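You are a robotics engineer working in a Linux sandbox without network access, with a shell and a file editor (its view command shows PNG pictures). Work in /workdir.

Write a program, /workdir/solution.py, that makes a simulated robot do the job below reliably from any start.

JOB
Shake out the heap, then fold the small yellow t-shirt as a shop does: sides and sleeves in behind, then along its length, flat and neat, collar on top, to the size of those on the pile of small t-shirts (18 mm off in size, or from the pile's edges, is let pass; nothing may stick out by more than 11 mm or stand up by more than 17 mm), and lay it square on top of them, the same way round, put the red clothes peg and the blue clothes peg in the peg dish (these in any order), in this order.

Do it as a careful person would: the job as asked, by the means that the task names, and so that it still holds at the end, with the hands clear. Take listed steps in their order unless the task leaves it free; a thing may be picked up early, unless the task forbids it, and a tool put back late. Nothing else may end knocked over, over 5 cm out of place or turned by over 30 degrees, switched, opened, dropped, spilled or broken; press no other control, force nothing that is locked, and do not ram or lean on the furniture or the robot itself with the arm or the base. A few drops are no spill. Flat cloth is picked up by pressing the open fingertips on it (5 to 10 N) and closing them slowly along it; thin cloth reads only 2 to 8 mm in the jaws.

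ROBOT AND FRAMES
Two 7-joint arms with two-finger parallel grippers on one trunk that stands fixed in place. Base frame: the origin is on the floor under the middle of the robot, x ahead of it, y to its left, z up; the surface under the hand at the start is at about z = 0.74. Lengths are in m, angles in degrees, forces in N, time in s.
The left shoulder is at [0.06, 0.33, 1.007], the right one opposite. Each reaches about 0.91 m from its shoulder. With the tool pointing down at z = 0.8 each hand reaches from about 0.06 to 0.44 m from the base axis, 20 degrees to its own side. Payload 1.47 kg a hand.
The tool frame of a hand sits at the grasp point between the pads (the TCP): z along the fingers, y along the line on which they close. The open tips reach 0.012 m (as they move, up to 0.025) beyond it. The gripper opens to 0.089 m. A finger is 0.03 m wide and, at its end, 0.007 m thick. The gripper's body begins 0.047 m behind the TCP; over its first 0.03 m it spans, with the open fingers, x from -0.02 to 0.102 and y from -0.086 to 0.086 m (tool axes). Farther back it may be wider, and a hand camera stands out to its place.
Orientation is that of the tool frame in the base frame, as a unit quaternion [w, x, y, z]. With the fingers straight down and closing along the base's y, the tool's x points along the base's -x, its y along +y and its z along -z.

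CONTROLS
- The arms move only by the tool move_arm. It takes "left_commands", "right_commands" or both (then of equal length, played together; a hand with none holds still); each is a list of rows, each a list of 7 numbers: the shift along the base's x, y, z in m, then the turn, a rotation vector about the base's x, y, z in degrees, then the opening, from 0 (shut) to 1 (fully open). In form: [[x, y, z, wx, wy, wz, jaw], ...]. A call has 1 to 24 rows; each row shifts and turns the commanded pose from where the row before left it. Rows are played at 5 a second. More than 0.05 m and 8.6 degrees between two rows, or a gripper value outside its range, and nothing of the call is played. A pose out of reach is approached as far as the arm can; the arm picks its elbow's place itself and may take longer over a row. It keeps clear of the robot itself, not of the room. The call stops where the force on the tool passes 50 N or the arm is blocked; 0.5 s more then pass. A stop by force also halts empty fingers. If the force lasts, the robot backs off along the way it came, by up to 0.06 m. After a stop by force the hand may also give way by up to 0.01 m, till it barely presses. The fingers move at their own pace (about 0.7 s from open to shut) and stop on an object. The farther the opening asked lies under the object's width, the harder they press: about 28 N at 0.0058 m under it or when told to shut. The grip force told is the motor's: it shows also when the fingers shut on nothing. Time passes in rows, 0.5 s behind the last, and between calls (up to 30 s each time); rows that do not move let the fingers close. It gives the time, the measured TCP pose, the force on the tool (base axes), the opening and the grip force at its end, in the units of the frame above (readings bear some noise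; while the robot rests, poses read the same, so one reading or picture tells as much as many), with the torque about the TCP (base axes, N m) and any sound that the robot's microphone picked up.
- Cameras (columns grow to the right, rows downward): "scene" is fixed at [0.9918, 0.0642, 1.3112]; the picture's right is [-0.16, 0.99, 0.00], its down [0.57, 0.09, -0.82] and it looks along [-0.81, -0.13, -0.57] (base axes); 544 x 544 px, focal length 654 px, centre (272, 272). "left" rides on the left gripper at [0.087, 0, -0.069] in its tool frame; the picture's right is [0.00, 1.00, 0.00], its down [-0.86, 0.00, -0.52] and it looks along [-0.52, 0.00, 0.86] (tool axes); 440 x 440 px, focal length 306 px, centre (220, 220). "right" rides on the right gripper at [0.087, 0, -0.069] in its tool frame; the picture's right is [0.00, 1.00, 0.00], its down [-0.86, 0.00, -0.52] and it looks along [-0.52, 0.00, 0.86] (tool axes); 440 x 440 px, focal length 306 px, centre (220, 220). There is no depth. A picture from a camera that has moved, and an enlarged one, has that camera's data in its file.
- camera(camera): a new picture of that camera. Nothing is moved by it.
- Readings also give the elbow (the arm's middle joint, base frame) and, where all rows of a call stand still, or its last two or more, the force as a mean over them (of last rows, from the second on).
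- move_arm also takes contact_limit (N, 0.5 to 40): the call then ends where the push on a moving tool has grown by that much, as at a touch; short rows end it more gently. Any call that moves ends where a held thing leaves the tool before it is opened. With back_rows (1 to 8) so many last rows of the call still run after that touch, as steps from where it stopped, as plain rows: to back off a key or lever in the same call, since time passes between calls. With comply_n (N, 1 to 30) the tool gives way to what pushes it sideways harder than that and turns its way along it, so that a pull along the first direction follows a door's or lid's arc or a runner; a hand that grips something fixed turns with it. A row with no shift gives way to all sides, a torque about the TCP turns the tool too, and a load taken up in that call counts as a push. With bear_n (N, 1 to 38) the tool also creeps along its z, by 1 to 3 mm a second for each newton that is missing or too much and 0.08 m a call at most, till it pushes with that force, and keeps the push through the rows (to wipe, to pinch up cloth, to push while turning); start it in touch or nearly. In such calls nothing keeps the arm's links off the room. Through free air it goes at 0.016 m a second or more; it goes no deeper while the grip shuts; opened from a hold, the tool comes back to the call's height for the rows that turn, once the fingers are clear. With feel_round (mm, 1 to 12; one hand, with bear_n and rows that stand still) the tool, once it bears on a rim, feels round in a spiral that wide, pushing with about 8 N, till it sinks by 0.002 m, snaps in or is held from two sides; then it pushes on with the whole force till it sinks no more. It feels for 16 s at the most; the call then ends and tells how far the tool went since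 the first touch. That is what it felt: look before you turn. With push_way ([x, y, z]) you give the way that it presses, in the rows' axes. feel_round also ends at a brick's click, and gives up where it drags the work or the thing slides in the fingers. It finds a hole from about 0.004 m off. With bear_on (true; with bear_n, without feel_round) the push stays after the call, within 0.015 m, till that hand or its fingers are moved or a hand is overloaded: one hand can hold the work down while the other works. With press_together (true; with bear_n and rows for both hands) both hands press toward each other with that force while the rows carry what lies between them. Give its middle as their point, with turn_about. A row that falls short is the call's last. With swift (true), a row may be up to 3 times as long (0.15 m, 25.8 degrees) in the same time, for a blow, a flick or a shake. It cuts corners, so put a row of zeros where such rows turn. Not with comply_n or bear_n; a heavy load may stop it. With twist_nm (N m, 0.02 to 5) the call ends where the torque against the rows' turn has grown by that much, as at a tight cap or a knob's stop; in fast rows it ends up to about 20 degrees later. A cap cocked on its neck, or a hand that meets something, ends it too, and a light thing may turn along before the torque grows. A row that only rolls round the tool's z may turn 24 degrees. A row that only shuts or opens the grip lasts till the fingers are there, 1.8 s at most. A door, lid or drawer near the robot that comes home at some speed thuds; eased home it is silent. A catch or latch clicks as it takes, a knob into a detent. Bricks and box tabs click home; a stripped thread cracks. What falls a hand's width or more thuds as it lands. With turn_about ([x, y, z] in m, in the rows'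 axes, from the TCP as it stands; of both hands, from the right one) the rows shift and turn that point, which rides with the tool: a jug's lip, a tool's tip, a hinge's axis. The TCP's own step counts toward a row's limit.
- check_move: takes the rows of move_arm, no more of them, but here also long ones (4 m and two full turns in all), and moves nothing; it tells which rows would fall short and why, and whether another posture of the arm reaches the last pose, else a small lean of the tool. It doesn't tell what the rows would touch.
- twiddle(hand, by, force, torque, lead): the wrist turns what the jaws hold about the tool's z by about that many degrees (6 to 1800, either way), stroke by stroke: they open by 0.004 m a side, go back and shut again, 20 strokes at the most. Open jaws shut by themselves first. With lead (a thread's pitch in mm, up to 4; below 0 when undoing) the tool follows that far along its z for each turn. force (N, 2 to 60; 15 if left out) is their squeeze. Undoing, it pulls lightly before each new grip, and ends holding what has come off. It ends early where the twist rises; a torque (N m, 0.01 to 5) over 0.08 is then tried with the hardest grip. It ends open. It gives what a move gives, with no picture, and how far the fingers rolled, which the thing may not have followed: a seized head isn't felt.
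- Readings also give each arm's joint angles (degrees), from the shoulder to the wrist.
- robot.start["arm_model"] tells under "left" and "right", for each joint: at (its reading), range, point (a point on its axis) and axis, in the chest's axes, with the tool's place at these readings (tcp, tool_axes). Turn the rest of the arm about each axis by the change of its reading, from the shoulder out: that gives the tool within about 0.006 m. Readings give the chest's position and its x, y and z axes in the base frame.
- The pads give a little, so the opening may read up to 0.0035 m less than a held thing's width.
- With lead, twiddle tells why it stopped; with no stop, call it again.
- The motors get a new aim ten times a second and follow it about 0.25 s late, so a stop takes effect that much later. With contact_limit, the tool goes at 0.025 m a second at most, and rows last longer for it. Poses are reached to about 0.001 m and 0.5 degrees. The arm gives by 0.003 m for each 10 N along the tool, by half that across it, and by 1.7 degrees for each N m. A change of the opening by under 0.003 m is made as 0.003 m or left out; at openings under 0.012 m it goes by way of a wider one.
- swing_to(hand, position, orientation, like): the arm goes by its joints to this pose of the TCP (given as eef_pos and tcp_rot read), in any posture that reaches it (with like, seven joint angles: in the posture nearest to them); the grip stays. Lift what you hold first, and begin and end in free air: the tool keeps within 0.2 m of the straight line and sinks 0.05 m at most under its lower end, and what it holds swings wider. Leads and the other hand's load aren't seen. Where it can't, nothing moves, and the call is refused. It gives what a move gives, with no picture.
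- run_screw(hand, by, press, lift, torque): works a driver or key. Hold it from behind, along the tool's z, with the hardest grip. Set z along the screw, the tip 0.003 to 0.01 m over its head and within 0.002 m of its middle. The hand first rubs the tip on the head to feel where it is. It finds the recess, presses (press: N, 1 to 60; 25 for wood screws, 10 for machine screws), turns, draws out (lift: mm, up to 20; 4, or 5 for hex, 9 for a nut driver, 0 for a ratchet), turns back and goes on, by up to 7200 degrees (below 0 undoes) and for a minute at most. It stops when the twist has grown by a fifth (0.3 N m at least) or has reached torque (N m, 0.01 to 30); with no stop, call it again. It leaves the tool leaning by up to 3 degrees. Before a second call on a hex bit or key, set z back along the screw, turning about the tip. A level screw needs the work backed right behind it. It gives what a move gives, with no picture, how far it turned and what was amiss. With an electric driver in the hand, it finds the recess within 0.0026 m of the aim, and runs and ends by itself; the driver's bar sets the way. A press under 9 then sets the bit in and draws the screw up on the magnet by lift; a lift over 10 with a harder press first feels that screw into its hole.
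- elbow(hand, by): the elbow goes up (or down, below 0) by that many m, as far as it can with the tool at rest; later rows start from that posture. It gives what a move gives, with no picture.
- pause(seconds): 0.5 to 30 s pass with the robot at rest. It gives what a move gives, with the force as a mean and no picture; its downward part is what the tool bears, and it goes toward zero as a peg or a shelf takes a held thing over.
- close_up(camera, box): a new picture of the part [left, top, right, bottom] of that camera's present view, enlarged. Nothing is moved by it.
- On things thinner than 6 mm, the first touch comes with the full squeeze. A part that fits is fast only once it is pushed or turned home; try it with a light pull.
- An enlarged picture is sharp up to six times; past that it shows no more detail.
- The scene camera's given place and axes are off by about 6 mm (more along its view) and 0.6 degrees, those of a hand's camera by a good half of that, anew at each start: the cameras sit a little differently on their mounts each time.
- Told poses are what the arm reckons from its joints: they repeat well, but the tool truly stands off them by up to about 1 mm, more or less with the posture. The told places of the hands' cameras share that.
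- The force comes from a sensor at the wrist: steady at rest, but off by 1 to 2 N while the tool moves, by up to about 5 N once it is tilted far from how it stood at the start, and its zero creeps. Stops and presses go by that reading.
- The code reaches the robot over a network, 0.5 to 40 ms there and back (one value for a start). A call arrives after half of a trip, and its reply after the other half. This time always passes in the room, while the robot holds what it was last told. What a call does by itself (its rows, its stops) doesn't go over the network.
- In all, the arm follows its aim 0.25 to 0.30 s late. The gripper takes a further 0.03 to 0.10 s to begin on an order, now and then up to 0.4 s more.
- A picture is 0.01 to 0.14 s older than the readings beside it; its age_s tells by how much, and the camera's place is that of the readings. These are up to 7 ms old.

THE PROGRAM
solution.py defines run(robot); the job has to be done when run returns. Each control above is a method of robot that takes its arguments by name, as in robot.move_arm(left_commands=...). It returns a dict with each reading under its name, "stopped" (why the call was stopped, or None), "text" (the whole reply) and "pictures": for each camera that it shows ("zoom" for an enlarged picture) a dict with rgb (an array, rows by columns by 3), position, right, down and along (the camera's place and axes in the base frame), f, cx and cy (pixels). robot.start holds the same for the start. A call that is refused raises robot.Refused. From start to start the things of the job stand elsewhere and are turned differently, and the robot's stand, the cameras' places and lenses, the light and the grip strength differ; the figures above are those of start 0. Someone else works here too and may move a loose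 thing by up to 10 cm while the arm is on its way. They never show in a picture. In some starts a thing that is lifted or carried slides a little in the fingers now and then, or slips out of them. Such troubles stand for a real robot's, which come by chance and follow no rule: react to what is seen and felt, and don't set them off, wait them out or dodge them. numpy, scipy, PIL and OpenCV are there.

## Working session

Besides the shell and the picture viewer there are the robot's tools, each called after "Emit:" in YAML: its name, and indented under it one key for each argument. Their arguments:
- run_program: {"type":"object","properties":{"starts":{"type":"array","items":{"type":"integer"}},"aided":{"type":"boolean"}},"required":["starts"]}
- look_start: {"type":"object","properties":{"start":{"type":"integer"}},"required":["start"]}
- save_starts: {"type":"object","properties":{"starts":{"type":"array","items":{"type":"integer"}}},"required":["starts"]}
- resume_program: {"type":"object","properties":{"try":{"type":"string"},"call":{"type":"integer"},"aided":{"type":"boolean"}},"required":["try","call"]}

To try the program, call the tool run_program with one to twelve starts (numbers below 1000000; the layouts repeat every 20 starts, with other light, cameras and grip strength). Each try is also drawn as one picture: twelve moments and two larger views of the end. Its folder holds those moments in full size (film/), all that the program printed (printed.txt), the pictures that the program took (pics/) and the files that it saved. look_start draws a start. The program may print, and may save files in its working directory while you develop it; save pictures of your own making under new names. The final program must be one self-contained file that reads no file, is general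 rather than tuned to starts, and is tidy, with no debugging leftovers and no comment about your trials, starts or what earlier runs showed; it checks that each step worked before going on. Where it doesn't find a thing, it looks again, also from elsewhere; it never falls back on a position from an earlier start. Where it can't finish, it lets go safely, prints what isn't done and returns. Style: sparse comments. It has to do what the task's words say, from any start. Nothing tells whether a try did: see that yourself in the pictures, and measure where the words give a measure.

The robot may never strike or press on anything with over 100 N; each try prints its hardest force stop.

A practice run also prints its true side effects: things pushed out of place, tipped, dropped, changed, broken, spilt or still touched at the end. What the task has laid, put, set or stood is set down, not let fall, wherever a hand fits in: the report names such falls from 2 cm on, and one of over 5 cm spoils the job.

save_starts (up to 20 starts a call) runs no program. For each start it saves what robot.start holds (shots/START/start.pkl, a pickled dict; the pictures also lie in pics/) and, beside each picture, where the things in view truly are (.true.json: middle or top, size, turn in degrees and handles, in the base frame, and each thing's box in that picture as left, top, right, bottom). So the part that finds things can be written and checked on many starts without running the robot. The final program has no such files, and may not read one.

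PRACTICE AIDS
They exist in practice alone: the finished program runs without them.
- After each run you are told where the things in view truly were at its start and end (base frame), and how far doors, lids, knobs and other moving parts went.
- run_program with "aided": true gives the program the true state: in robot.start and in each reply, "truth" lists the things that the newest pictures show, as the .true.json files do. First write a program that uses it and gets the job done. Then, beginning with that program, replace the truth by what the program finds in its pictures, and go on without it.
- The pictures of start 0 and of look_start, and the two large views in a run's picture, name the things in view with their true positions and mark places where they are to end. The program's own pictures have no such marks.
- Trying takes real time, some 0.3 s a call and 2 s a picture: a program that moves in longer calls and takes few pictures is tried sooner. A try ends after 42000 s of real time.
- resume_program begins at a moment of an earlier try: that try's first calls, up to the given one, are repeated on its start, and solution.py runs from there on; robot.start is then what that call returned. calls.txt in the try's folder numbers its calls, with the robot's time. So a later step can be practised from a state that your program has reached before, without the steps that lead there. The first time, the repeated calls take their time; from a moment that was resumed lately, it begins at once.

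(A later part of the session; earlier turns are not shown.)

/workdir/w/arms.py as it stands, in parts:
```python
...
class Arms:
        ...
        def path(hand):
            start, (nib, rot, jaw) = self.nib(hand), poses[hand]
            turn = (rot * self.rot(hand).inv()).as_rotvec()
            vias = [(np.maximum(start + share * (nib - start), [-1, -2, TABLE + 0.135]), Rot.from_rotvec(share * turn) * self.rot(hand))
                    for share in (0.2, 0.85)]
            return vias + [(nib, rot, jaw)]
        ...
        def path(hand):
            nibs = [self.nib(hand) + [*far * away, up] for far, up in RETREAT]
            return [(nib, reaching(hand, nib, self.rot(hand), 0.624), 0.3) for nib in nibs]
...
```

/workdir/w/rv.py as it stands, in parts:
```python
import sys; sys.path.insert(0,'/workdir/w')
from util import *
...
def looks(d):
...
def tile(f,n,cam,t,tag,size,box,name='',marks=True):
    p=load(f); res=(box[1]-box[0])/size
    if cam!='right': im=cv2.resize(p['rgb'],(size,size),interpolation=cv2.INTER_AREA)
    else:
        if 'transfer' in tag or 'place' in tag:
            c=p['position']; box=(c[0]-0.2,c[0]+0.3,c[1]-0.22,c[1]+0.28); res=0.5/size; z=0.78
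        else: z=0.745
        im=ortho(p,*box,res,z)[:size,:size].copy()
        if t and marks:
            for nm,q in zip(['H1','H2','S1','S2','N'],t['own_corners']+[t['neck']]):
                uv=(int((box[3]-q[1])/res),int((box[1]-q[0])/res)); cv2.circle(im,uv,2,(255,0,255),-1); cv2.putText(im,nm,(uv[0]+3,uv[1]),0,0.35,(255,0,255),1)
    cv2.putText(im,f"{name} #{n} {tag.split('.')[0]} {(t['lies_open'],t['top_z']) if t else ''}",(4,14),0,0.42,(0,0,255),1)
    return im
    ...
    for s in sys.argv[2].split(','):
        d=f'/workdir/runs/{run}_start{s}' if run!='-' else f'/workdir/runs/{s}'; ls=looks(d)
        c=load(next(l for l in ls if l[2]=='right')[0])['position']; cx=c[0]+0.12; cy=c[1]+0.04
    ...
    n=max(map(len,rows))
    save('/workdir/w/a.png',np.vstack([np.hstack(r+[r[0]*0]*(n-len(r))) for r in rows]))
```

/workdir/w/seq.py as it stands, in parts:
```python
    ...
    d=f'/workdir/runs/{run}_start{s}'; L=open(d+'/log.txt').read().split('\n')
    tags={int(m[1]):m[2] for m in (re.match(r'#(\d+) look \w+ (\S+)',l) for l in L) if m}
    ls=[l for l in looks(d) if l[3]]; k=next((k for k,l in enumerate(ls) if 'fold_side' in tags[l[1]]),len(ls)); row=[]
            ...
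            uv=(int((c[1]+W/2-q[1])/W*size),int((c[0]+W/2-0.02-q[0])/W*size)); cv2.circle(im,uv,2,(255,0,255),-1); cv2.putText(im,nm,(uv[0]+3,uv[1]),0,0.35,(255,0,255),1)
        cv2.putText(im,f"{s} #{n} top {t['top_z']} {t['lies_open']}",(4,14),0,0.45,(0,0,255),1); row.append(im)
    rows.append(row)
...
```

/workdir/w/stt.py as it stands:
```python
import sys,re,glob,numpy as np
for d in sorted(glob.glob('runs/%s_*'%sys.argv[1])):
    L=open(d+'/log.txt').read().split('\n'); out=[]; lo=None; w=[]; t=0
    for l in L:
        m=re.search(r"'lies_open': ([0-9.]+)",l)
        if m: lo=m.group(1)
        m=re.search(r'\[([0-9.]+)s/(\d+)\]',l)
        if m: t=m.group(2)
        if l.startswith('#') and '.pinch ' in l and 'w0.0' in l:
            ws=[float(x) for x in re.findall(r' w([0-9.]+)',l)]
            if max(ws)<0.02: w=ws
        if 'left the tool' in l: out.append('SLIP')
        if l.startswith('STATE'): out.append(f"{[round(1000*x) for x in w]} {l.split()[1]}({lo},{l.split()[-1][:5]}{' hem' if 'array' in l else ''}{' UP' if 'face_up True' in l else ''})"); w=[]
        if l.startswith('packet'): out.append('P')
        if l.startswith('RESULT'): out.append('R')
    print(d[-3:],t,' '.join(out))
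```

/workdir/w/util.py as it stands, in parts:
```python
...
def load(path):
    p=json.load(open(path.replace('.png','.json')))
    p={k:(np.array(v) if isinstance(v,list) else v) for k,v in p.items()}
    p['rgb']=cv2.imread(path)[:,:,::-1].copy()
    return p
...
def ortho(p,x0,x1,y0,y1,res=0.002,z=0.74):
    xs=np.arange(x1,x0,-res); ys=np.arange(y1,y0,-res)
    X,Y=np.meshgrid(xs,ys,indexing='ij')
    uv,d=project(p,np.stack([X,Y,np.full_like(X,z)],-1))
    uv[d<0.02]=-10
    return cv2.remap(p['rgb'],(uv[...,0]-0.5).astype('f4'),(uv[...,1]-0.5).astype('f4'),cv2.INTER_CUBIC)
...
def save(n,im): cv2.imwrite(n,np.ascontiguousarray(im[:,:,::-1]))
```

Emit:
run_program:
  starts: [700,702,703,704,705,707,708,710,712,713,716,718]
  aided: true

```text
start 700: the program ran to its end; ended at 290 s after 157 calls; force stops 0; side effects: none; picture: runs/025_start700/film.png
truly, at the start (base frame, m): small yellow t-shirt middle [0.487, -0.196, 0.776], its own corners (two of the hem, then the upper outer ends) [[0.404, -0.187, 0.742], [0.495, -0.17, 0.742], [0.505, -0.297, 0.741], [0.43, -0.122, 0.741]], the middle of its top edge [0.583, -0.26, 0.742], 17% lying open; red clothes peg middle [0.326, 0.133, 0.745], turned -81.0 degrees; peg dish top [0.506, 0.143, 0.744], turned -83.0 degrees; blue clothes peg middle [0.399, 0.149, 0.745], turned -88.0 degrees; peg dish middle [0.506, 0.143, 0.754], turned -83.0 degrees; small linen hamper middle [0.757, 0.176, 0.785], turned -62.0 degrees
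truly, at the end (base frame, m): small yellow t-shirt middle [0.513, -0.531, 0.794], its own corners (two of the hem, then the upper outer ends) [[0.61, -0.514, 0.792], [0.637, -0.531, 0.799], [0.52, -0.6, 0.793], [0.552, -0.473, 0.791]], the middle of its top edge [0.622, -0.518, 0.798], 26% lying open; red clothes peg middle [0.326, 0.133, 0.745], turned -81.0 degrees; peg dish top [0.506, 0.143, 0.744], turned -83.0 degrees; blue clothes peg middle [0.399, 0.149, 0.745], turned -88.0 degrees; small folded green t-shirt middle [0.531, -0.529, 0.771], turned -86.0 degrees; peg dish middle [0.506, 0.143, 0.754], turned -83.0 degrees; small linen hamper middle [0.783, 0.189, 0.785], turned -57.0 degrees; red patch lead middle [0.606, -0.749, 0.743]
Done.

start 702: the program ran to its end; ended at 268 s after 146 calls; force stops 1, the hardest at 56 N; side effects: none; picture: runs/025_start702/film.png
truly, at the start (base frame, m): small yellow t-shirt middle [0.437, -0.296, 0.776], its own corners (two of the hem, then the upper outer ends) [[0.354, -0.287, 0.742], [0.445, -0.27, 0.742], [0.455, -0.398, 0.741], [0.38, -0.223, 0.741]], the middle of its top edge [0.533, -0.36, 0.742], 17% lying open; red clothes peg middle [0.264, 0.023, 0.745], turned -83.0 degrees; peg dish top [0.474, 0.031, 0.744], turned -93.0 degrees; blue clothes peg middle [0.327, 0.051, 0.745], turned -86.0 degrees; peg dish middle [0.474, 0.031, 0.754], turned -93.0 degrees; small folded green t-shirt middle [0.421, -0.639, 0.771], turned -100.0 degrees; small folded blue t-shirt middle [0.418, -0.654, 0.75], turned -102.0 degrees
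truly, at the end (base frame, m): small yellow t-shirt middle [0.399, -0.624, 0.795], its own corners (two of the hem, then the upper outer ends) [[0.5, -0.647, 0.799], [0.506, -0.699, 0.797], [0.39, -0.671, 0.79], [0.424, -0.559, 0.793]], the middle of its top edge [0.497, -0.657, 0.798], 28% lying open; red clothes peg middle [0.264, 0.023, 0.745], turned -83.0 degrees; peg dish top [0.474, 0.031, 0.744], turned -93.0 degrees; blue clothes peg middle [0.327, 0.051, 0.745], turned -86.0 degrees; small folded green t-shirt middle [0.415, -0.629, 0.771], turned -104.0 degrees; small linen hamper middle [0.7, 0.077, 0.785], turned -84.0 degrees; peg dish middle [0.474, 0.031, 0.754], turned -93.0 degrees
Done.

start 703: the program ran to its end; ended at 337 s after 185 calls; force stops 0; side effects: none; picture: runs/025_start703/film.png
truly, at the start (base frame, m): small yellow t-shirt middle [0.593, -0.314, 0.776], its own corners (two of the hem, then the upper outer ends) [[0.676, -0.323, 0.742], [0.584, -0.34, 0.742], [0.575, -0.213, 0.741], [0.65, -0.388, 0.741]], the middle of its top edge [0.497, -0.251, 0.742], 17% lying open; red clothes peg middle [0.408, 0.014, 0.745], turned -105.0 degrees; peg dish top [0.625, 0.014, 0.744], turned -65.0 degrees; blue clothes peg middle [0.489, 0.016, 0.745], turned -105.0 degrees; peg dish middle [0.625, 0.014, 0.754], turned -65.0 degrees
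truly, at the end (base frame, m): small yellow t-shirt middle [0.603, -0.652, 0.793], its own corners (two of the hem, then the upper outer ends) [[0.711, -0.654, 0.791], [0.709, -0.673, 0.791], [0.635, -0.715, 0.792], [0.635, -0.589, 0.793]], the middle of its top edge [0.715, -0.628, 0.795], 27% lying open; red clothes peg middle [0.408, 0.014, 0.745], turned -105.0 degrees; peg dish top [0.625, 0.014, 0.744], turned -65.0 degrees; blue clothes peg middle [0.489, 0.016, 0.745], turned -105.0 degrees; peg dish middle [0.625, 0.014, 0.754], turned -65.0 degrees; small linen hamper middle [0.847, 0.109, 0.785], turned -96.0 degrees; red patch lead middle [0.706, -0.85, 0.743]
Done.

start 704: the program ran to its end; ended at 315 s after 175 calls; force stops 0; side effects: none; picture: runs/025_start704/film.png
truly, at the start (base frame, m): small yellow t-shirt middle [0.593, -0.264, 0.776], its own corners (two of the hem, then the upper outer ends) [[0.676, -0.273, 0.742], [0.584, -0.29, 0.742], [0.575, -0.163, 0.741], [0.65, -0.338, 0.741]], the middle of its top edge [0.497, -0.201, 0.742], 17% lying open; red clothes peg middle [0.426, 0.084, 0.745], turned -69.0 degrees; peg dish top [0.619, 0.113, 0.744], turned -81.0 degrees; blue clothes peg middle [0.481, 0.094, 0.745], turned -82.0 degrees; peg dish middle [0.619, 0.113, 0.754], turned -81.0 degrees
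truly, at the end (base frame, m): small yellow t-shirt middle [0.591, -0.61, 0.795], its own corners (two of the hem, then the upper outer ends) [[0.707, -0.574, 0.798], [0.697, -0.62, 0.793], [0.613, -0.638, 0.795], [0.594, -0.549, 0.791]], the middle of its top edge [0.695, -0.588, 0.796], 25% lying open; red clothes peg middle [0.426, 0.084, 0.745], turned -69.0 degrees; peg dish top [0.619, 0.113, 0.744], turned -81.0 degrees; blue clothes peg middle [0.481, 0.094, 0.745], turned -82.0 degrees; small folded green t-shirt middle [0.605, -0.608, 0.771], turned -78.0 degrees; peg dish middle [0.619, 0.113, 0.754], turned -81.0 degrees; small linen hamper middle [0.853, 0.142, 0.785], turned -116.0 degrees; red patch lead middle [0.706, -0.8, 0.743]
Done.

start 705: the program ran to its end; ended at 335 s after 185 calls; force stops 1, the hardest at 50 N; side effects: none; picture: runs/025_start705/film.png
truly, at the start (base frame, m): small yellow t-shirt middle [0.643, -0.314, 0.776], its own corners (two of the hem, then the upper outer ends) [[0.726, -0.323, 0.742], [0.634, -0.34, 0.742], [0.625, -0.213, 0.741], [0.7, -0.388, 0.741]], the middle of its top edge [0.547, -0.251, 0.742], 17% lying open; red clothes peg middle [0.467, 0.004, 0.745], turned -74.0 degrees; peg dish top [0.692, 0.014, 0.744], turned 162.0 degrees; blue clothes peg middle [0.521, 0.035, 0.745], turned -94.0 degrees
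truly, at the end (base frame, m): small yellow t-shirt middle [0.61, -0.644, 0.794], its own corners (two of the hem, then the upper outer ends) [[0.702, -0.66, 0.802], [0.697, -0.697, 0.798], [0.618, -0.696, 0.798], [0.665, -0.559, 0.787]], the middle of its top edge [0.714, -0.63, 0.797], 28% lying open; red clothes peg middle [0.467, 0.004, 0.745], turned -73.0 degrees; peg dish top [0.722, 0.01, 0.744], turned 167.0 degrees; blue clothes peg middle [0.521, 0.035, 0.745], turned -94.0 degrees; small folded green t-shirt middle [0.611, -0.643, 0.771], turned -86.0 degrees; peg dish middle [0.722, 0.01, 0.754], turned 167.0 degrees; catalogue drawer k middle [0.469, 0.637, 1.011], slid to 0.0 (shut 0.0, open 0.264); red patch lead middle [0.756, -0.85, 0.743]
truly, parts that move: catalogue drawer k slides from 0 (shut) to 264 (open) mm: 0 at the start, 0 to 0 on the way, 0 at the end; catalogue drawer o slides from 0 (shut) to 264 (open) mm: 0 at the start, 0 to 0 on the way, 0 at the end
Done.

start 707: the program ran to its end; ended at 315 s after 175 calls; force stops 1, the hardest at 50 N; side effects: none; picture: runs/025_start707/film.png
truly, at the start (base frame, m): small yellow t-shirt middle [0.487, -0.296, 0.776], its own corners (two of the hem, then the upper outer ends) [[0.404, -0.287, 0.742], [0.495, -0.27, 0.742], [0.505, -0.398, 0.741], [0.43, -0.223, 0.741]], the middle of its top edge [0.583, -0.36, 0.742], 17% lying open; red clothes peg middle [0.327, 0.02, 0.745], turned -88.0 degrees; peg dish top [0.526, 0.069, 0.744], turned -171.0 degrees; blue clothes peg middle [0.382, 0.03, 0.745], turned -77.0 degrees; peg dish middle [0.526, 0.069, 0.754], turned -171.0 degrees
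truly, at the end (base frame, m): small yellow t-shirt middle [0.509, -0.652, 0.795], its own corners (two of the hem, then the upper outer ends) [[0.611, -0.675, 0.791], [0.622, -0.707, 0.798], [0.494, -0.695, 0.79], [0.545, -0.59, 0.79]], the middle of its top edge [0.618, -0.668, 0.796], 26% lying open; red clothes peg middle [0.327, 0.02, 0.745], turned -88.0 degrees; peg dish top [0.526, 0.069, 0.744], turned -171.0 degrees; blue clothes peg middle [0.382, 0.03, 0.745], turned -77.0 degrees; small folded green t-shirt middle [0.519, -0.653, 0.771], turned -99.0 degrees; small folded blue t-shirt middle [0.516, -0.664, 0.75], turned -100.0 degrees; peg dish middle [0.526, 0.069, 0.754], turned -171.0 degrees; small linen hamper middle [0.726, 0.117, 0.785], turned -103.0 degrees; red patch lead middle [0.606, -0.85, 0.743]
truly, parts that move: catalogue drawer h slides from 0 (shut) to 264 (open) mm: 0 at the start, 0 to 0 on the way, 0 at the end; catalogue drawer l slides from 0 (shut) to 264 (open) mm: 0 at the start, 0 to 0 on the way, 0 at the end; catalogue drawer p slides from 0 (shut) to 264 (open) mm: 0 at the start, 0 to 0 on the way, 0 at the end
Done.

start 708: the program ran to its end; ended at 288 s after 157 calls; force stops 1, the hardest at 74 N; side effects: none; picture: runs/025_start708/film.png
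truly, at the start (base frame, m): small yellow t-shirt middle [0.493, -0.264, 0.776], its own corners (two of the hem, then the upper outer ends) [[0.576, -0.273, 0.742], [0.484, -0.29, 0.742], [0.475, -0.163, 0.741], [0.55, -0.338, 0.741]], the middle of its top edge [0.397, -0.201, 0.742], 17% lying open; red clothes peg middle [0.339, 0.095, 0.745], turned -96.0 degrees; peg dish top [0.492, 0.05, 0.744], turned -77.0 degrees; blue clothes peg middle [0.384, 0.099, 0.745], turned -92.0 degrees; peg dish middle [0.492, 0.05, 0.754], turned -77.0 degrees; small folded green t-shirt middle [0.504, -0.587, 0.771], turned -74.0 degrees; small linen hamper middle [0.729, 0.145, 0.785], turned -100.0 degrees; small folded blue t-shirt middle [0.507, -0.589, 0.75], turned -76.0 degrees
truly, at the end (base frame, m): small yellow t-shirt middle [0.494, -0.588, 0.794], its own corners (two of the hem, then the upper outer ends) [[0.599, -0.565, 0.795], [0.598, -0.616, 0.794], [0.502, -0.624, 0.796], [0.516, -0.561, 0.791]], the middle of its top edge [0.599, -0.544, 0.796], 26% lying open; red clothes peg middle [0.339, 0.095, 0.745], turned -96.0 degrees; peg dish top [0.492, 0.05, 0.744], turned -77.0 degrees; blue clothes peg middle [0.384, 0.099, 0.745], turned -92.0 degrees; small folded green t-shirt middle [0.502, -0.58, 0.771], turned -74.0 degrees; small folded blue t-shirt middle [0.504, -0.579, 0.75], turned -76.0 degrees; small linen hamper middle [0.729, 0.145, 0.785], turned -100.0 degrees; peg dish middle [0.492, 0.05, 0.754], turned -77.0 degrees; red patch lead middle [0.606, -0.8, 0.743]
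Done.

start 710: the program ran to its end; ended at 307 s after 170 calls; force stops 1, the hardest at 60 N; side effects: none; picture: runs/025_start710/film.png
truly, at the start (base frame, m): small yellow t-shirt middle [0.543, -0.214, 0.776], its own corners (two of the hem, then the upper outer ends) [[0.626, -0.223, 0.742], [0.534, -0.24, 0.742], [0.525, -0.113, 0.741], [0.6, -0.288, 0.741]], the middle of its top edge [0.447, -0.151, 0.742], 17% lying open; red clothes peg middle [0.36, 0.113, 0.745], turned -95.0 degrees; peg dish top [0.534, 0.117, 0.744], turned -103.0 degrees; blue clothes peg middle [0.426, 0.128, 0.745], turned -95.0 degrees; peg dish middle [0.534, 0.117, 0.754], turned -103.0 degrees
truly, at the end (base frame, m): small yellow t-shirt middle [0.495, -0.572, 0.798], its own corners (two of the hem, then the upper outer ends) [[0.61, -0.509, 0.797], [0.613, -0.555, 0.809], [0.524, -0.59, 0.793], [0.387, -0.535, 0.811]], the middle of its top edge [0.561, -0.612, 0.814], 26% lying open; red clothes peg middle [0.36, 0.113, 0.745], turned -95.0 degrees; peg dish top [0.534, 0.117, 0.744], turned -103.0 degrees; blue clothes peg middle [0.426, 0.128, 0.745], turned -95.0 degrees; small folded green t-shirt middle [0.505, -0.547, 0.771], turned -79.0 degrees; small folded blue t-shirt middle [0.507, -0.545, 0.75], turned -81.0 degrees; peg dish middle [0.534, 0.117, 0.754], turned -103.0 degrees; small linen hamper middle [0.762, 0.213, 0.785], turned -115.0 degrees
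Done.

start 712: the program ran to its end; ended at 320 s after 174 calls; force stops 0; side effects: none; picture: runs/025_start712/film.png
truly, at the start (base frame, m): small yellow t-shirt middle [0.637, -0.246, 0.776], its own corners (two of the hem, then the upper outer ends) [[0.554, -0.237, 0.742], [0.645, -0.22, 0.742], [0.655, -0.347, 0.741], [0.58, -0.172, 0.741]], the middle of its top edge [0.733, -0.31, 0.742], 17% lying open; red clothes peg middle [0.48, 0.102, 0.745], turned -91.0 degrees; peg dish top [0.632, 0.053, 0.744], turned -71.0 degrees; blue clothes peg middle [0.53, 0.105, 0.745], turned -90.0 degrees; peg dish middle [0.632, 0.053, 0.754], turned -71.0 degrees; small folded green t-shirt middle [0.678, -0.606, 0.771], turned -70.0 degrees; small folded blue t-shirt middle [0.681, -0.61, 0.75], turned -72.0 degrees
truly, at the end (base frame, m): small yellow t-shirt middle [0.679, -0.608, 0.797], its own corners (two of the hem, then the upper outer ends) [[0.771, -0.593, 0.805], [0.786, -0.621, 0.798], [0.697, -0.634, 0.797], [0.679, -0.548, 0.782]], the middle of its top edge [0.788, -0.585, 0.802], 24% lying open; red clothes peg middle [0.48, 0.102, 0.745], turned -91.0 degrees; peg dish top [0.631, 0.034, 0.744], turned -69.0 degrees; blue clothes peg middle [0.53, 0.105, 0.745], turned -90.0 degrees; small folded green t-shirt middle [0.681, -0.597, 0.771], turned -71.0 degrees; small folded blue t-shirt middle [0.683, -0.599, 0.75], turned -72.0 degrees; peg dish middle [0.631, 0.034, 0.754], turned -69.0 degrees; small linen hamper middle [0.842, 0.097, 0.785], turned -104.0 degrees; red patch lead middle [0.756, -0.799, 0.743]
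Done.

start 713: the program ran to its end; ended at 323 s after 174 calls; force stops 0; side effects: none; picture: runs/025_start713/film.png
truly, at the start (base frame, m): small yellow t-shirt middle [0.443, -0.314, 0.776], its own corners (two of the hem, then the upper outer ends) [[0.526, -0.323, 0.742], [0.434, -0.34, 0.742], [0.425, -0.213, 0.741], [0.5, -0.388, 0.741]], the middle of its top edge [0.347, -0.251, 0.742], 17% lying open; red clothes peg middle [0.258, 0.057, 0.745], turned -111.0 degrees; peg dish top [0.445, 0.044, 0.744], turned -105.0 degrees; blue clothes peg middle [0.352, 0.038, 0.745], turned -92.0 degrees; peg dish middle [0.445, 0.044, 0.754], turned -105.0 degrees; small linen hamper middle [0.696, 0.065, 0.785], turned -77.0 degrees; small folded green t-shirt middle [0.406, -0.664, 0.771], turned -85.0 degrees; small folded blue t-shirt middle [0.408, -0.669, 0.75], turned -88.0 degrees
truly, at the end (base frame, m): small yellow t-shirt middle [0.386, -0.65, 0.795], its own corners (two of the hem, then the upper outer ends) [[0.495, -0.653, 0.798], [0.503, -0.698, 0.794], [0.404, -0.723, 0.791], [0.349, -0.616, 0.794]], the middle of its top edge [0.49, -0.654, 0.799], 26% lying open; red clothes peg middle [0.258, 0.057, 0.745], turned -111.0 degrees; peg dish top [0.445, 0.044, 0.744], turned -105.0 degrees; blue clothes peg middle [0.352, 0.038, 0.745], turned -92.0 degrees; small folded green t-shirt middle [0.396, -0.654, 0.771], turned -89.0 degrees; small folded blue t-shirt middle [0.395, -0.657, 0.75], turned -91.0 degrees; small linen hamper middle [0.696, 0.065, 0.785], turned -77.0 degrees; peg dish middle [0.445, 0.044, 0.754], turned -105.0 degrees
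Done.

start 716: the program ran to its end; ended at 345 s after 181 calls; force stops 1, the hardest at 50 N; side effects: none; picture: runs/025_start716/film.png
truly, at the start (base frame, m): small yellow t-shirt middle [0.637, -0.296, 0.776], its own corners (two of the hem, then the upper outer ends) [[0.554, -0.287, 0.742], [0.645, -0.27, 0.742], [0.655, -0.398, 0.741], [0.58, -0.223, 0.741]], the middle of its top edge [0.733, -0.36, 0.742], 17% lying open; red clothes peg middle [0.485, 0.01, 0.745], turned -85.0 degrees; peg dish top [0.631, 0.036, 0.744], turned -64.0 degrees; blue clothes peg middle [0.522, 0.041, 0.745], turned -90.0 degrees; peg dish middle [0.631, 0.036, 0.754], turned -64.0 degrees
truly, at the end (base frame, m): small yellow t-shirt middle [0.667, -0.658, 0.795], its own corners (two of the hem, then the upper outer ends) [[0.783, -0.659, 0.805], [0.735, -0.733, 0.793], [0.658, -0.758, 0.798], [0.685, -0.607, 0.79]], the middle of its top edge [0.769, -0.706, 0.796], 27% lying open; red clothes peg middle [0.485, 0.01, 0.745], turned -85.0 degrees; peg dish top [0.632, 0.027, 0.744], turned -63.0 degrees; blue clothes peg middle [0.522, 0.041, 0.745], turned -90.0 degrees; small folded green t-shirt middle [0.682, -0.66, 0.771], turned -108.0 degrees; small folded blue t-shirt middle [0.68, -0.662, 0.75], turned -109.0 degrees; peg dish middle [0.632, 0.027, 0.754], turned -63.0 degrees; red patch lead middle [0.718, -0.8, 0.743]; red patch plug middle [0.828, -0.771, 0.747], turned -79.0 degrees; red patch plug middle [0.834, -0.805, 0.747], turned -87.0 degrees; small linen hamper middle [0.859, 0.067, 0.785], turned -94.0 degrees
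Done.

start 718: the program ran to its end; ended at 148 s after 84 calls; force stops 0; side effects: none; picture: runs/025_start718/film.png
truly, at the start (base frame, m): small yellow t-shirt middle [0.537, -0.296, 0.776], its own corners (two of the hem, then the upper outer ends) [[0.454, -0.287, 0.742], [0.545, -0.27, 0.742], [0.555, -0.398, 0.741], [0.48, -0.223, 0.741]], the middle of its top edge [0.633, -0.36, 0.742], 17% lying open; red clothes peg middle [0.382, 0.005, 0.745], turned -69.0 degrees; peg dish top [0.537, 0.042, 0.744], turned -91.0 degrees; blue clothes peg middle [0.442, 0.036, 0.745], turned -85.0 degrees; peg dish middle [0.537, 0.042, 0.754], turned -91.0 degrees; small linen hamper middle [0.796, 0.059, 0.785], turned -116.0 degrees
truly, at the end (base frame, m): small yellow t-shirt middle [0.555, -0.284, 0.746], its own corners (two of the hem, then the upper outer ends) [[0.337, -0.095, 0.745], [0.332, -0.444, 0.752], [0.683, -0.554, 0.752], [0.62, -0.07, 0.741]], the middle of its top edge [0.559, -0.325, 0.746], 71% lying open; red clothes peg middle [0.382, 0.005, 0.745], turned -69.0 degrees; peg dish top [0.537, 0.042, 0.744], turned -91.0 degrees; blue clothes peg middle [0.442, 0.036, 0.745], turned -85.0 degrees; peg dish middle [0.537, 0.042, 0.754], turned -91.0 degrees; small linen hamper middle [0.796, 0.059, 0.785], turned -116.0 degrees
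Not done: flatten took too long
```

```bash
cd /workdir; python3 w/stt.py 025 | sed -E 's/\(0\.[0-9]+,/(/g' | cut -c1-230; for s in 700 702 703 704 705 707 708 710 712 713 716; do echo == $s; grep -h 'RESULT\|WORST\|behind\|^SLIDE.*0.041$' runs/025_start$s/log.txt | sed 's/np.float64//; s/array//' | cut -c1-140; done; grep -B1 -h 'passe\|force on the tool passed\|50 N\|overload' runs/025*/log.txt | cut -c1-260 | head -40
cat > w/fin.py <<'E'
import sys; sys.path.insert(0,'/workdir/w')
from rv import *
# tiles: packet before lifting, first view on the pile, last view before restoring
run=sys.argv[1]; size=int(sys.argv[3]); W=0.34; cols=[]
for s in sys.argv[2].split(','):
    d=f'/workdir/runs/{run}_start{s}'; L=open(d+'/log.txt').read().split('\n')
    tags={int(m[1]):m[2] for m in (re.match(r'#(\d+) look \w+ (\S+)',l) for l in L) if m}
    ls=[(f,n,t,tags[n]) for f,n,cam,t,_ in looks(d) if t]
    a=[l for l in ls if re.search(r'stack\.packet',l[3])]; b=[l for l in ls if 'misfit' in l[3]]; col=[]
    for f,n,t,tag in eval(sys.argv[4]) if len(sys.argv)>4 else (a[-1],b[0],b[-1]):
        c=t['centre']; im=ortho(load(f),c[0]-W/2,c[0]+W/2,c[1]-W/2,c[1]+W/2,W/size,c[2])[:size,:size].copy()
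        for nm,q in zip(['H1','H2','S1','S2','N'],t['own_corners']+[t['neck']]):
            uv=(int((c[1]+W/2-q[1])/W*size),int((c[0]+W/2-q[0])/W*size)); cv2.circle(im,uv,2,(255,0,255),-1); cv2.putText(im,nm,(uv[0]+3,uv[1]),0,0.35,(255,0,255),1)
        cv2.putText(im,f"{s} #{n} top {t['top_z']}",(4,14),0,0.5,(0,0,255),1); col.append(im)
    cols.append(np.vstack(col))
save('/workdir/w/a.png',np.hstack(cols))
E
rm -f w/a.png; python3 w/fin.py 025 700,702,703,704,705,707 370
```

```text
700 6901 [] heap(0.031) [5] line(0.072) [4, 5] spread(0.137 hem) [4, 4] laid(0.17 hem) P P P P P R P R P P P P
702 7060 [] heap(0.032) [6] line(0.077) [5, 4] spread(0.133 hem) [4, 4] laid(0.168 hem) P P P P P R P R P P P
703 8106 [] heap(0.031) [7] line(0.069) [5, 3] spread(0.123) [5, 4] again(0.131 hem) [4, 4] laid(0.173 hem) P P P P P P R P R P P P P
704 7773 [] heap(0.031) [7] line(0.060) [4, 4] spread(0.130) [5, 3] again(0.132 hem) [4, 4] laid(0.174 hem) P P P P P R P R P P P P
705 8080 [] heap(0.031) [6] line(0.071) [4, 4] spread(0.117) [2, 4] again(0.126 hem) [3, 4] laid(0.166 hem) P P P P P R P R P R P P P P
707 7693 [] heap(0.031) [6] line(0.077) [4, 4] spread(0.116) [4, 4] again(0.142 hem) [4, 4] laid(0.174 hem) P P P P P P R P R P P P P
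708 6981 [] heap(0.032) [5] line(0.054) [4, 2] spread(0.124 hem) [3, 4] laid(0.178 hem) P P P P P R P R P R P P P P
710 8169 [] heap(0.031) [5] line(0.060) [4, 4] spread(0.117) [4, 4] again(0.145 hem) [4, 4] laid(0.171 hem) P P P P P R P R P R P P P
712 8029 [] heap(0.032) [5] line(0.065) [4, 4] spread(0.116) [4, 4] again(0.140 hem) [4, 4] laid(0.175 hem) P P P P P R P R P P P P
713 7792 [] heap(0.032) [6] line(0.057) [3, 2] spread(0.123 hem) [3, 4] laid(0.176 hem) P P P P P R P R P R P P P P P P
716 8266 [] heap(0.032) [6] line(0.077) [4, 3] spread(0.129) [4, 4] again(0.142 hem) [3, 4] laid(0.175 hem) P P P P P P R P R P P P P
718 4992 [] heap(0.031) [4] line(0.046) [7, 3] spread(0.097) [4, 2] again(0.100) [6] line(0.054) [4, 4] spread(0.131 hem)
== 700
  behind 0.0
RESULT [ 0.013 -0.002 -0.006 -0.007] (([-0.008, -0.002]), (3.730425224747904)) [0.245 0.199]
SLIDE [ 0.446 -0.451] [0.009 0.005] -3.7304 0.041
RESULT [ 0.008 -0.004 -0.006 -0.003] (([-0.006,  0.   ]), (3.0276374830901602)) [0.243 0.201]
WORST 0.0078
== 702
  behind 0.0
RESULT [ 0.005 -0.    -0.007  0.007] (([-0.004,  0.004]), (0.3948339689390252)) [0.241 0.221]
SLIDE [ 0.405 -0.484] [ 0.007 -0.002] -0.3948 0.041
RESULT [ 0.002 -0.    -0.007  0.006] (([-0.003,  0.004]), (-0.09924208286801672)) [0.24  0.221]
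WORST 0.007
== 703
  behind 0.0
RESULT [-0.001  0.007 -0.012 -0.004] (([-0.004, -0.005]), (1.1691364423393225)) [0.238 0.216]
SLIDE [ 0.49  -0.469] [0.002 0.007] -1.1691 0.041
RESULT [-0.005  0.005 -0.007 -0.004] (([-0.   , -0.005]), (-0.4873710826260549)) [0.236 0.217]
WORST 0.0074
== 704
  behind 0.0
RESULT [ 0.011 -0.002 -0.013 -0.004] (([-0.01 ,  0.002]), (-0.5260804949071769)) [0.238 0.2  ]
SLIDE [ 0.498 -0.462] [0.01  0.007] 0.5261 0.041
RESULT [ 0.002 -0.003 -0.011 -0.003] (([-0.005,  0.002]), (-0.6466420374615041)) [0.235 0.201]
WORST 0.0105
== 705
  behind 0.0
RESULT [ 0.     0.014 -0.014  0.016] (([-0.004,  0.001]), (-1.6753194665086255)) [0.227 0.243]
SLIDE [ 0.516 -0.444] [0.007 0.002] 1.6753 0.041
RESULT [-0.002  0.014 -0.001  0.013] (([ 0.005, -0.001]), (-4.3081946554215165)) [0.241 0.24 ]
SLIDE [ 0.524 -0.442] [-0.001  0.   ] 4.3082 0.041
RESULT [-0.002  0.013  0.001  0.011] (([ 0.006, -0.001]), (-3.7092276679526037)) [0.241 0.237]
WORST 0.0134
== 707
  behind 0.0
RESULT [ 0.005 -0.001 -0.005 -0.   ] (([-0.002,  0.001]), (5.474499512069912)) [0.228 0.208]
SLIDE [ 0.479 -0.462] [0.005 0.002] -5.4745 0.041
RESULT [-0.005 -0.004 -0.005 -0.001] (([0.002, 0.001]), (2.1689696746744858)) [0.231 0.207]
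WORST 0.0049
== 708
  behind 0.0
RESULT [ 0.011  0.001 -0.015 -0.   ] (([-0.011, -0.   ]), (-2.9511760282704813)) [0.241 0.212]
SLIDE [ 0.445 -0.48 ] [0.011 0.007] 2.9512 0.041
RESULT [ 0.004  0.    -0.008 -0.   ] (([-0.003, -0.   ]), (-4.0444106084046325)) [0.24  0.211]
SLIDE [ 0.452 -0.477] [0.005 0.003] 4.0444 0.041
RESULT [ 0.001  0.002 -0.006 -0.004] (([-0.002, -0.003]), (-4.145354687465954)) [0.239 0.21 ]
WORST 0.0061
== 710
  behind 0.0
RESULT [ 0.055  0.016 -0.02  -0.01 ] (([-0.03 , -0.014]), (2.4548299734815373)) [0.267 0.205]
SLIDE [ 0.443 -0.495] [0.027 0.029] -2.4548 0.041
RESULT [ 0.013  0.007  0.001 -0.004] (([-0.002, -0.008]), (0.2796003007288448)) [0.254 0.212]
SLIDE [ 0.467 -0.474] [0.003 0.008] -0.2796 0.041
RESULT [ 0.009  0.005  0.004 -0.003] (([ 0.   , -0.009]), (-0.6568267664326299)) [0.252 0.208]
WORST 0.0092
== 712
  behind 0.0
RESULT [-0.006  0.    -0.007 -0.002] (([-0.001, -0.003]), (1.9491764167019312)) [0.232 0.205]
WORST 0.0065
SLIDE [ 0.54 -0.44] [0.006 0.006] 0 0.041
RESULT [-0.009 -0.    -0.006 -0.004] (([ 0.001, -0.003]), (1.6273944848805115)) [0.229 0.205]
== 713
  behind 0.0
RESULT [-0.004 -0.004  0.     0.014] (([0.002, 0.007]), (-4.880008901499309)) [0.244 0.218]
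SLIDE [ 0.371 -0.497] [ 0.    -0.009] 4.88 0.041
RESULT [ 0.004 -0.001  0.001  0.01 ] (([0.001, 0.002]), (-4.317260846415962)) [0.247 0.217]
SLIDE [ 0.368 -0.501] [ 0.003 -0.005] 4.3173 0.041
RESULT [-0.003  0.003  0.001  0.004] (([ 0.003, -0.002]), (-4.386607872991817)) [0.244 0.216]
WORST 0.0039
== 716
  behind 0.0
RESULT [ 0.014  0.008 -0.011 -0.002] (([-0.012, -0.004]), (-3.3422850920167093)) [0.243 0.218]
SLIDE [ 0.56  -0.417] [0.008 0.01 ] 3.3423 0.041
RESULT [ 0.004  0.008 -0.007  0.001] (([-0.006, -0.003]), (-3.5115964452898822)) [0.239 0.217]
WORST 0.0076
#72 [133.0s/3732] dev_shirt.fold_length.gather l:[ 0.386 -0.169  0.77 ] F[-1.1  0.4  2.4] T[-0.03 -0.05  0.01] w0.0076 J[ 34  34  21 120 -12   7 -40] r:[ 0.359 -0.317  0.767] F[-5.6  3.  17. ] T[-0.1   0.04 -0.04] w0.006 J[ 16  -6  -4 174  34  -4  76]
     > stopped in row 6 (right hand): the force on the tool passed its limit at 56 N (the readings are from after the stop); the commanded pose is now the measured one
--
#97 [175.4s/4960] dev_shirt.fold_length.gather l:[ 0.492 -0.131  0.771] F[0.3 0.6 1.7] T[-0.06  0.   -0.02] w0.0081 J[ 26  39  20 108   3  16 -60] r:[ 0.453 -0.28   0.769] F[0.1 0.1 3. ] T[ 0.01  0.01 -0.01] w0.0073 J[ 48   9 -37 151  26  14  83]
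     > stopped in row 5 (right hand): the force on the tool passed its limit at 50 N (the readings are from after the stop); the commanded pose is now the measured one
--
#88 [149.4s/4216] dev_shirt.fold_length.gather l:[ 0.38  -0.158  0.77 ] F[-0.2 -0.1  2.8] T[0.28 0.02 0.06] w0.0075 J[ 37  31  18 123  -4   5 -41] r:[ 0.371 -0.308  0.768] F[-0.3  0.   3.2] T[-0.02 -0.04  0.  ] w0.0052 J[ 12  -6  -7 170  12   6  87]
     > stopped in row 6 (right hand): the force on the tool passed its limit at 50 N (the readings are from after the stop); the commanded pose is now the measured one
--
#69 [130.9s/3739] dev_shirt.fold_length.gather l:[ 0.385 -0.174  0.77 ] F[ 0.2 -0.1  1.2] T[-0.02  0.    0.02] w0.0032 J[ 48  32   8 121  -8   1 -34] r:[ 0.372 -0.326  0.766] F[-5.7 -1.8 17.7] T[-0.12  0.06 -0.02] w0.004 J[ 22  -6 -20 170  13   3  81]
     > stopped in row 6 (right hand): the force on the tool passed its limit at 74 N (the readings are from after the stop); the commanded pose is now the measured one
--
#88 [157.2s/4683] dev_shirt.fold_length.gather l:[ 0.368 -0.162  0.771] F[ 0.2 -0.1  1.8] T[0.01 0.   0.01] w0.0085 J[ 72  30 -10 123  31   3 -51] r:[ 0.384 -0.312  0.767] F[-13.8   2.2  28.7] T[-0.04  0.28 -0.11] w0.0068 J[ 40  -4 -36 167  18   7  68]
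     > stopped in row 5 (right hand): the force on the tool passed its limit at 60 N (the readings are from after the stop); the commanded pose is now the measured one
--
#93 [174.3s/5047] dev_shirt.fold_length.gather l:[ 0.48  -0.151  0.772] F[-0.1 -0.2  2. ] T[ 0.07 -0.11  0.05] w0.0072 J[ 26  40  22 108 -10  13 -46] r:[ 0.453 -0.3    0.768] F[0.  0.3 3.9] T[ 0.04 -0.02  0.02] w0.0076 J[ 53  10 -44 151  36  15  69]
     > stopped in row 5 (right hand): the force on the tool passed its limit at 50 N (the readings are from after the stop); the commanded pose is now the measured one
```

View /workdir/w/a.png

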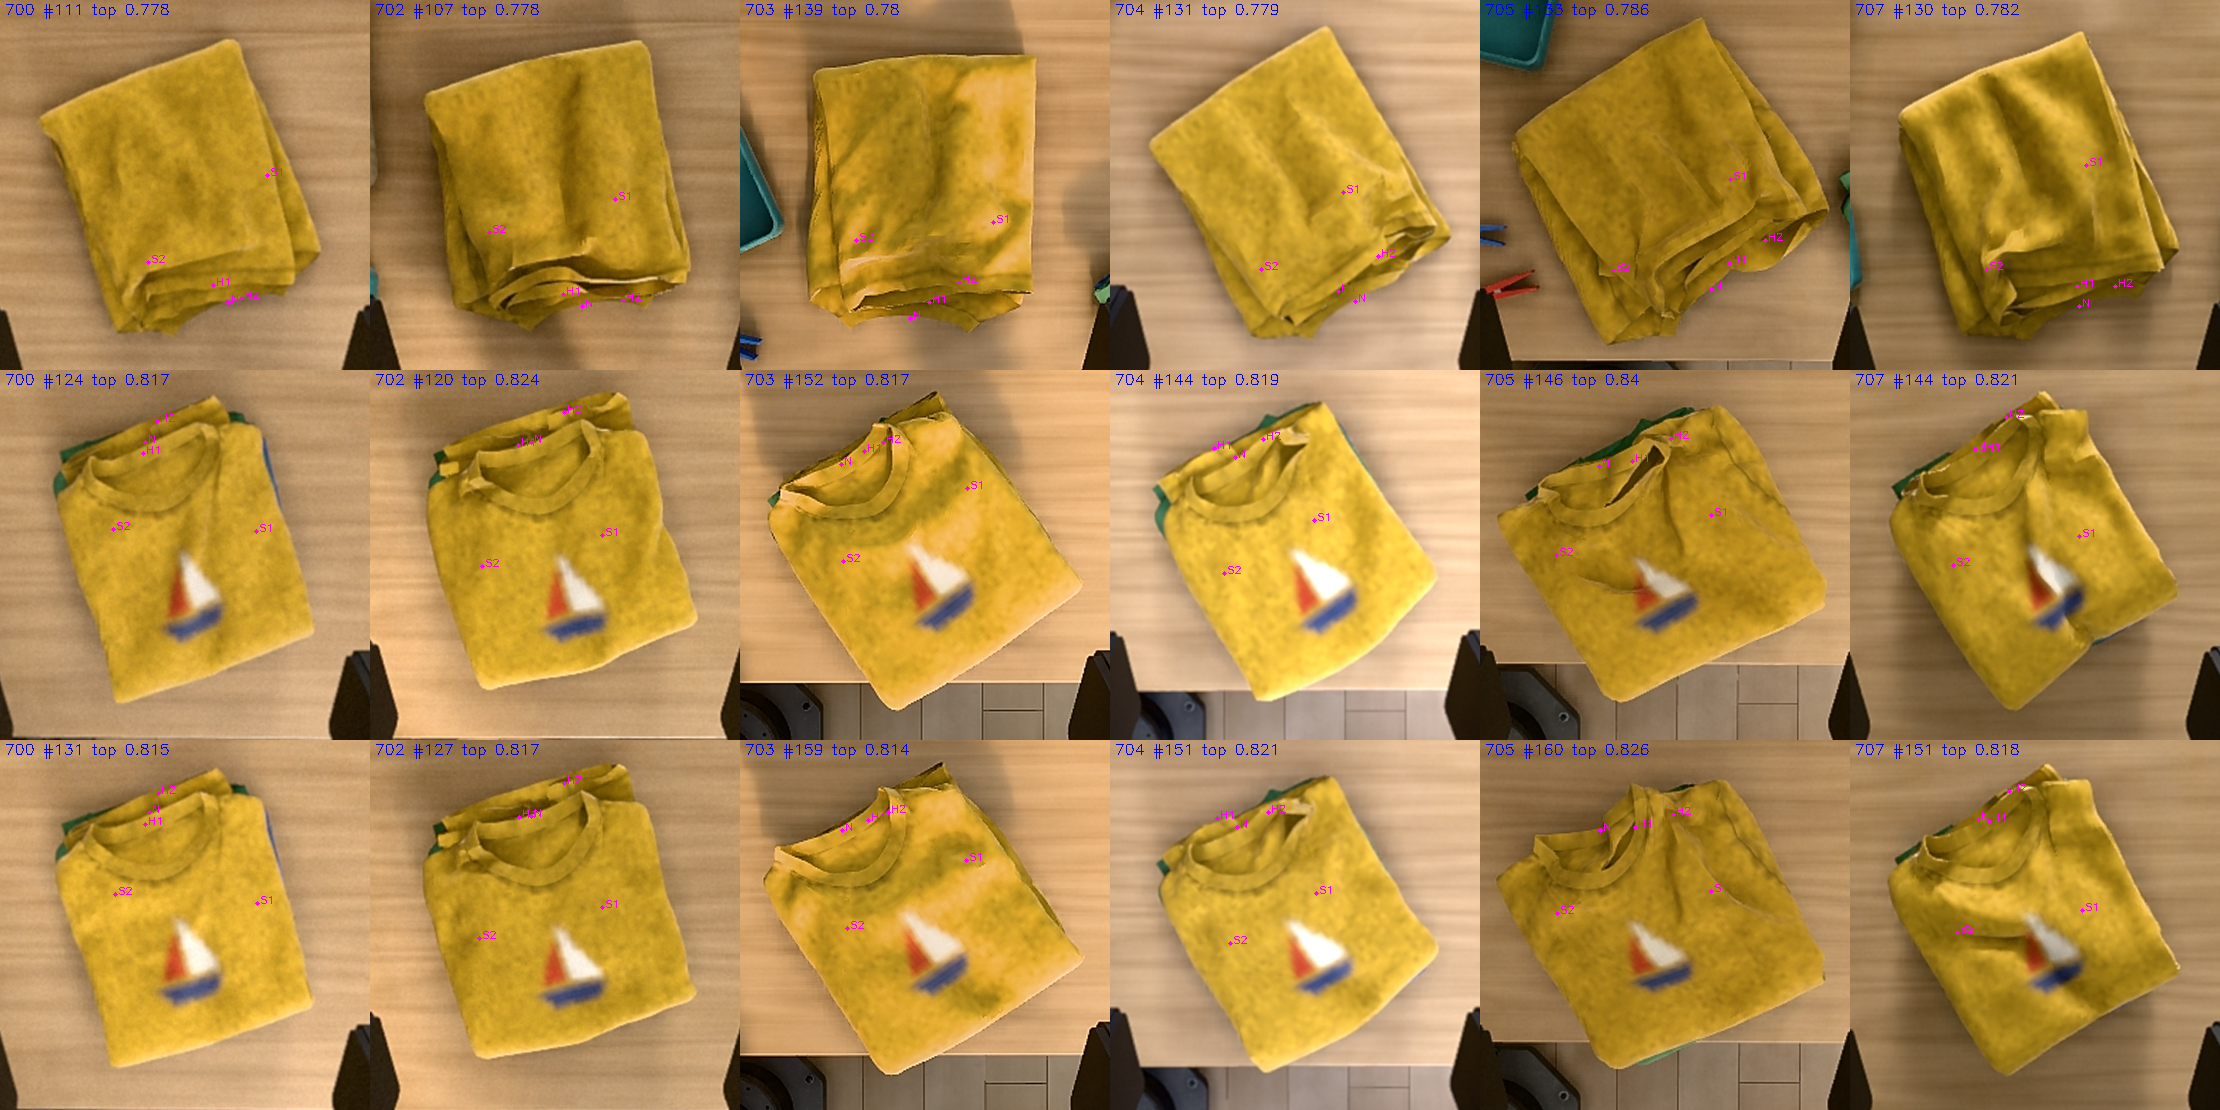

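```bash
cd /workdir; rm -f w/a.png; python3 w/fin.py 025 708,710,712,713,716 370; cp w/a.png w/b.png; rm w/a.png;  python3 w/strip.py 025 700,702,703,704,705,707,708,710,712,713,716
```

```text
(no output)
```

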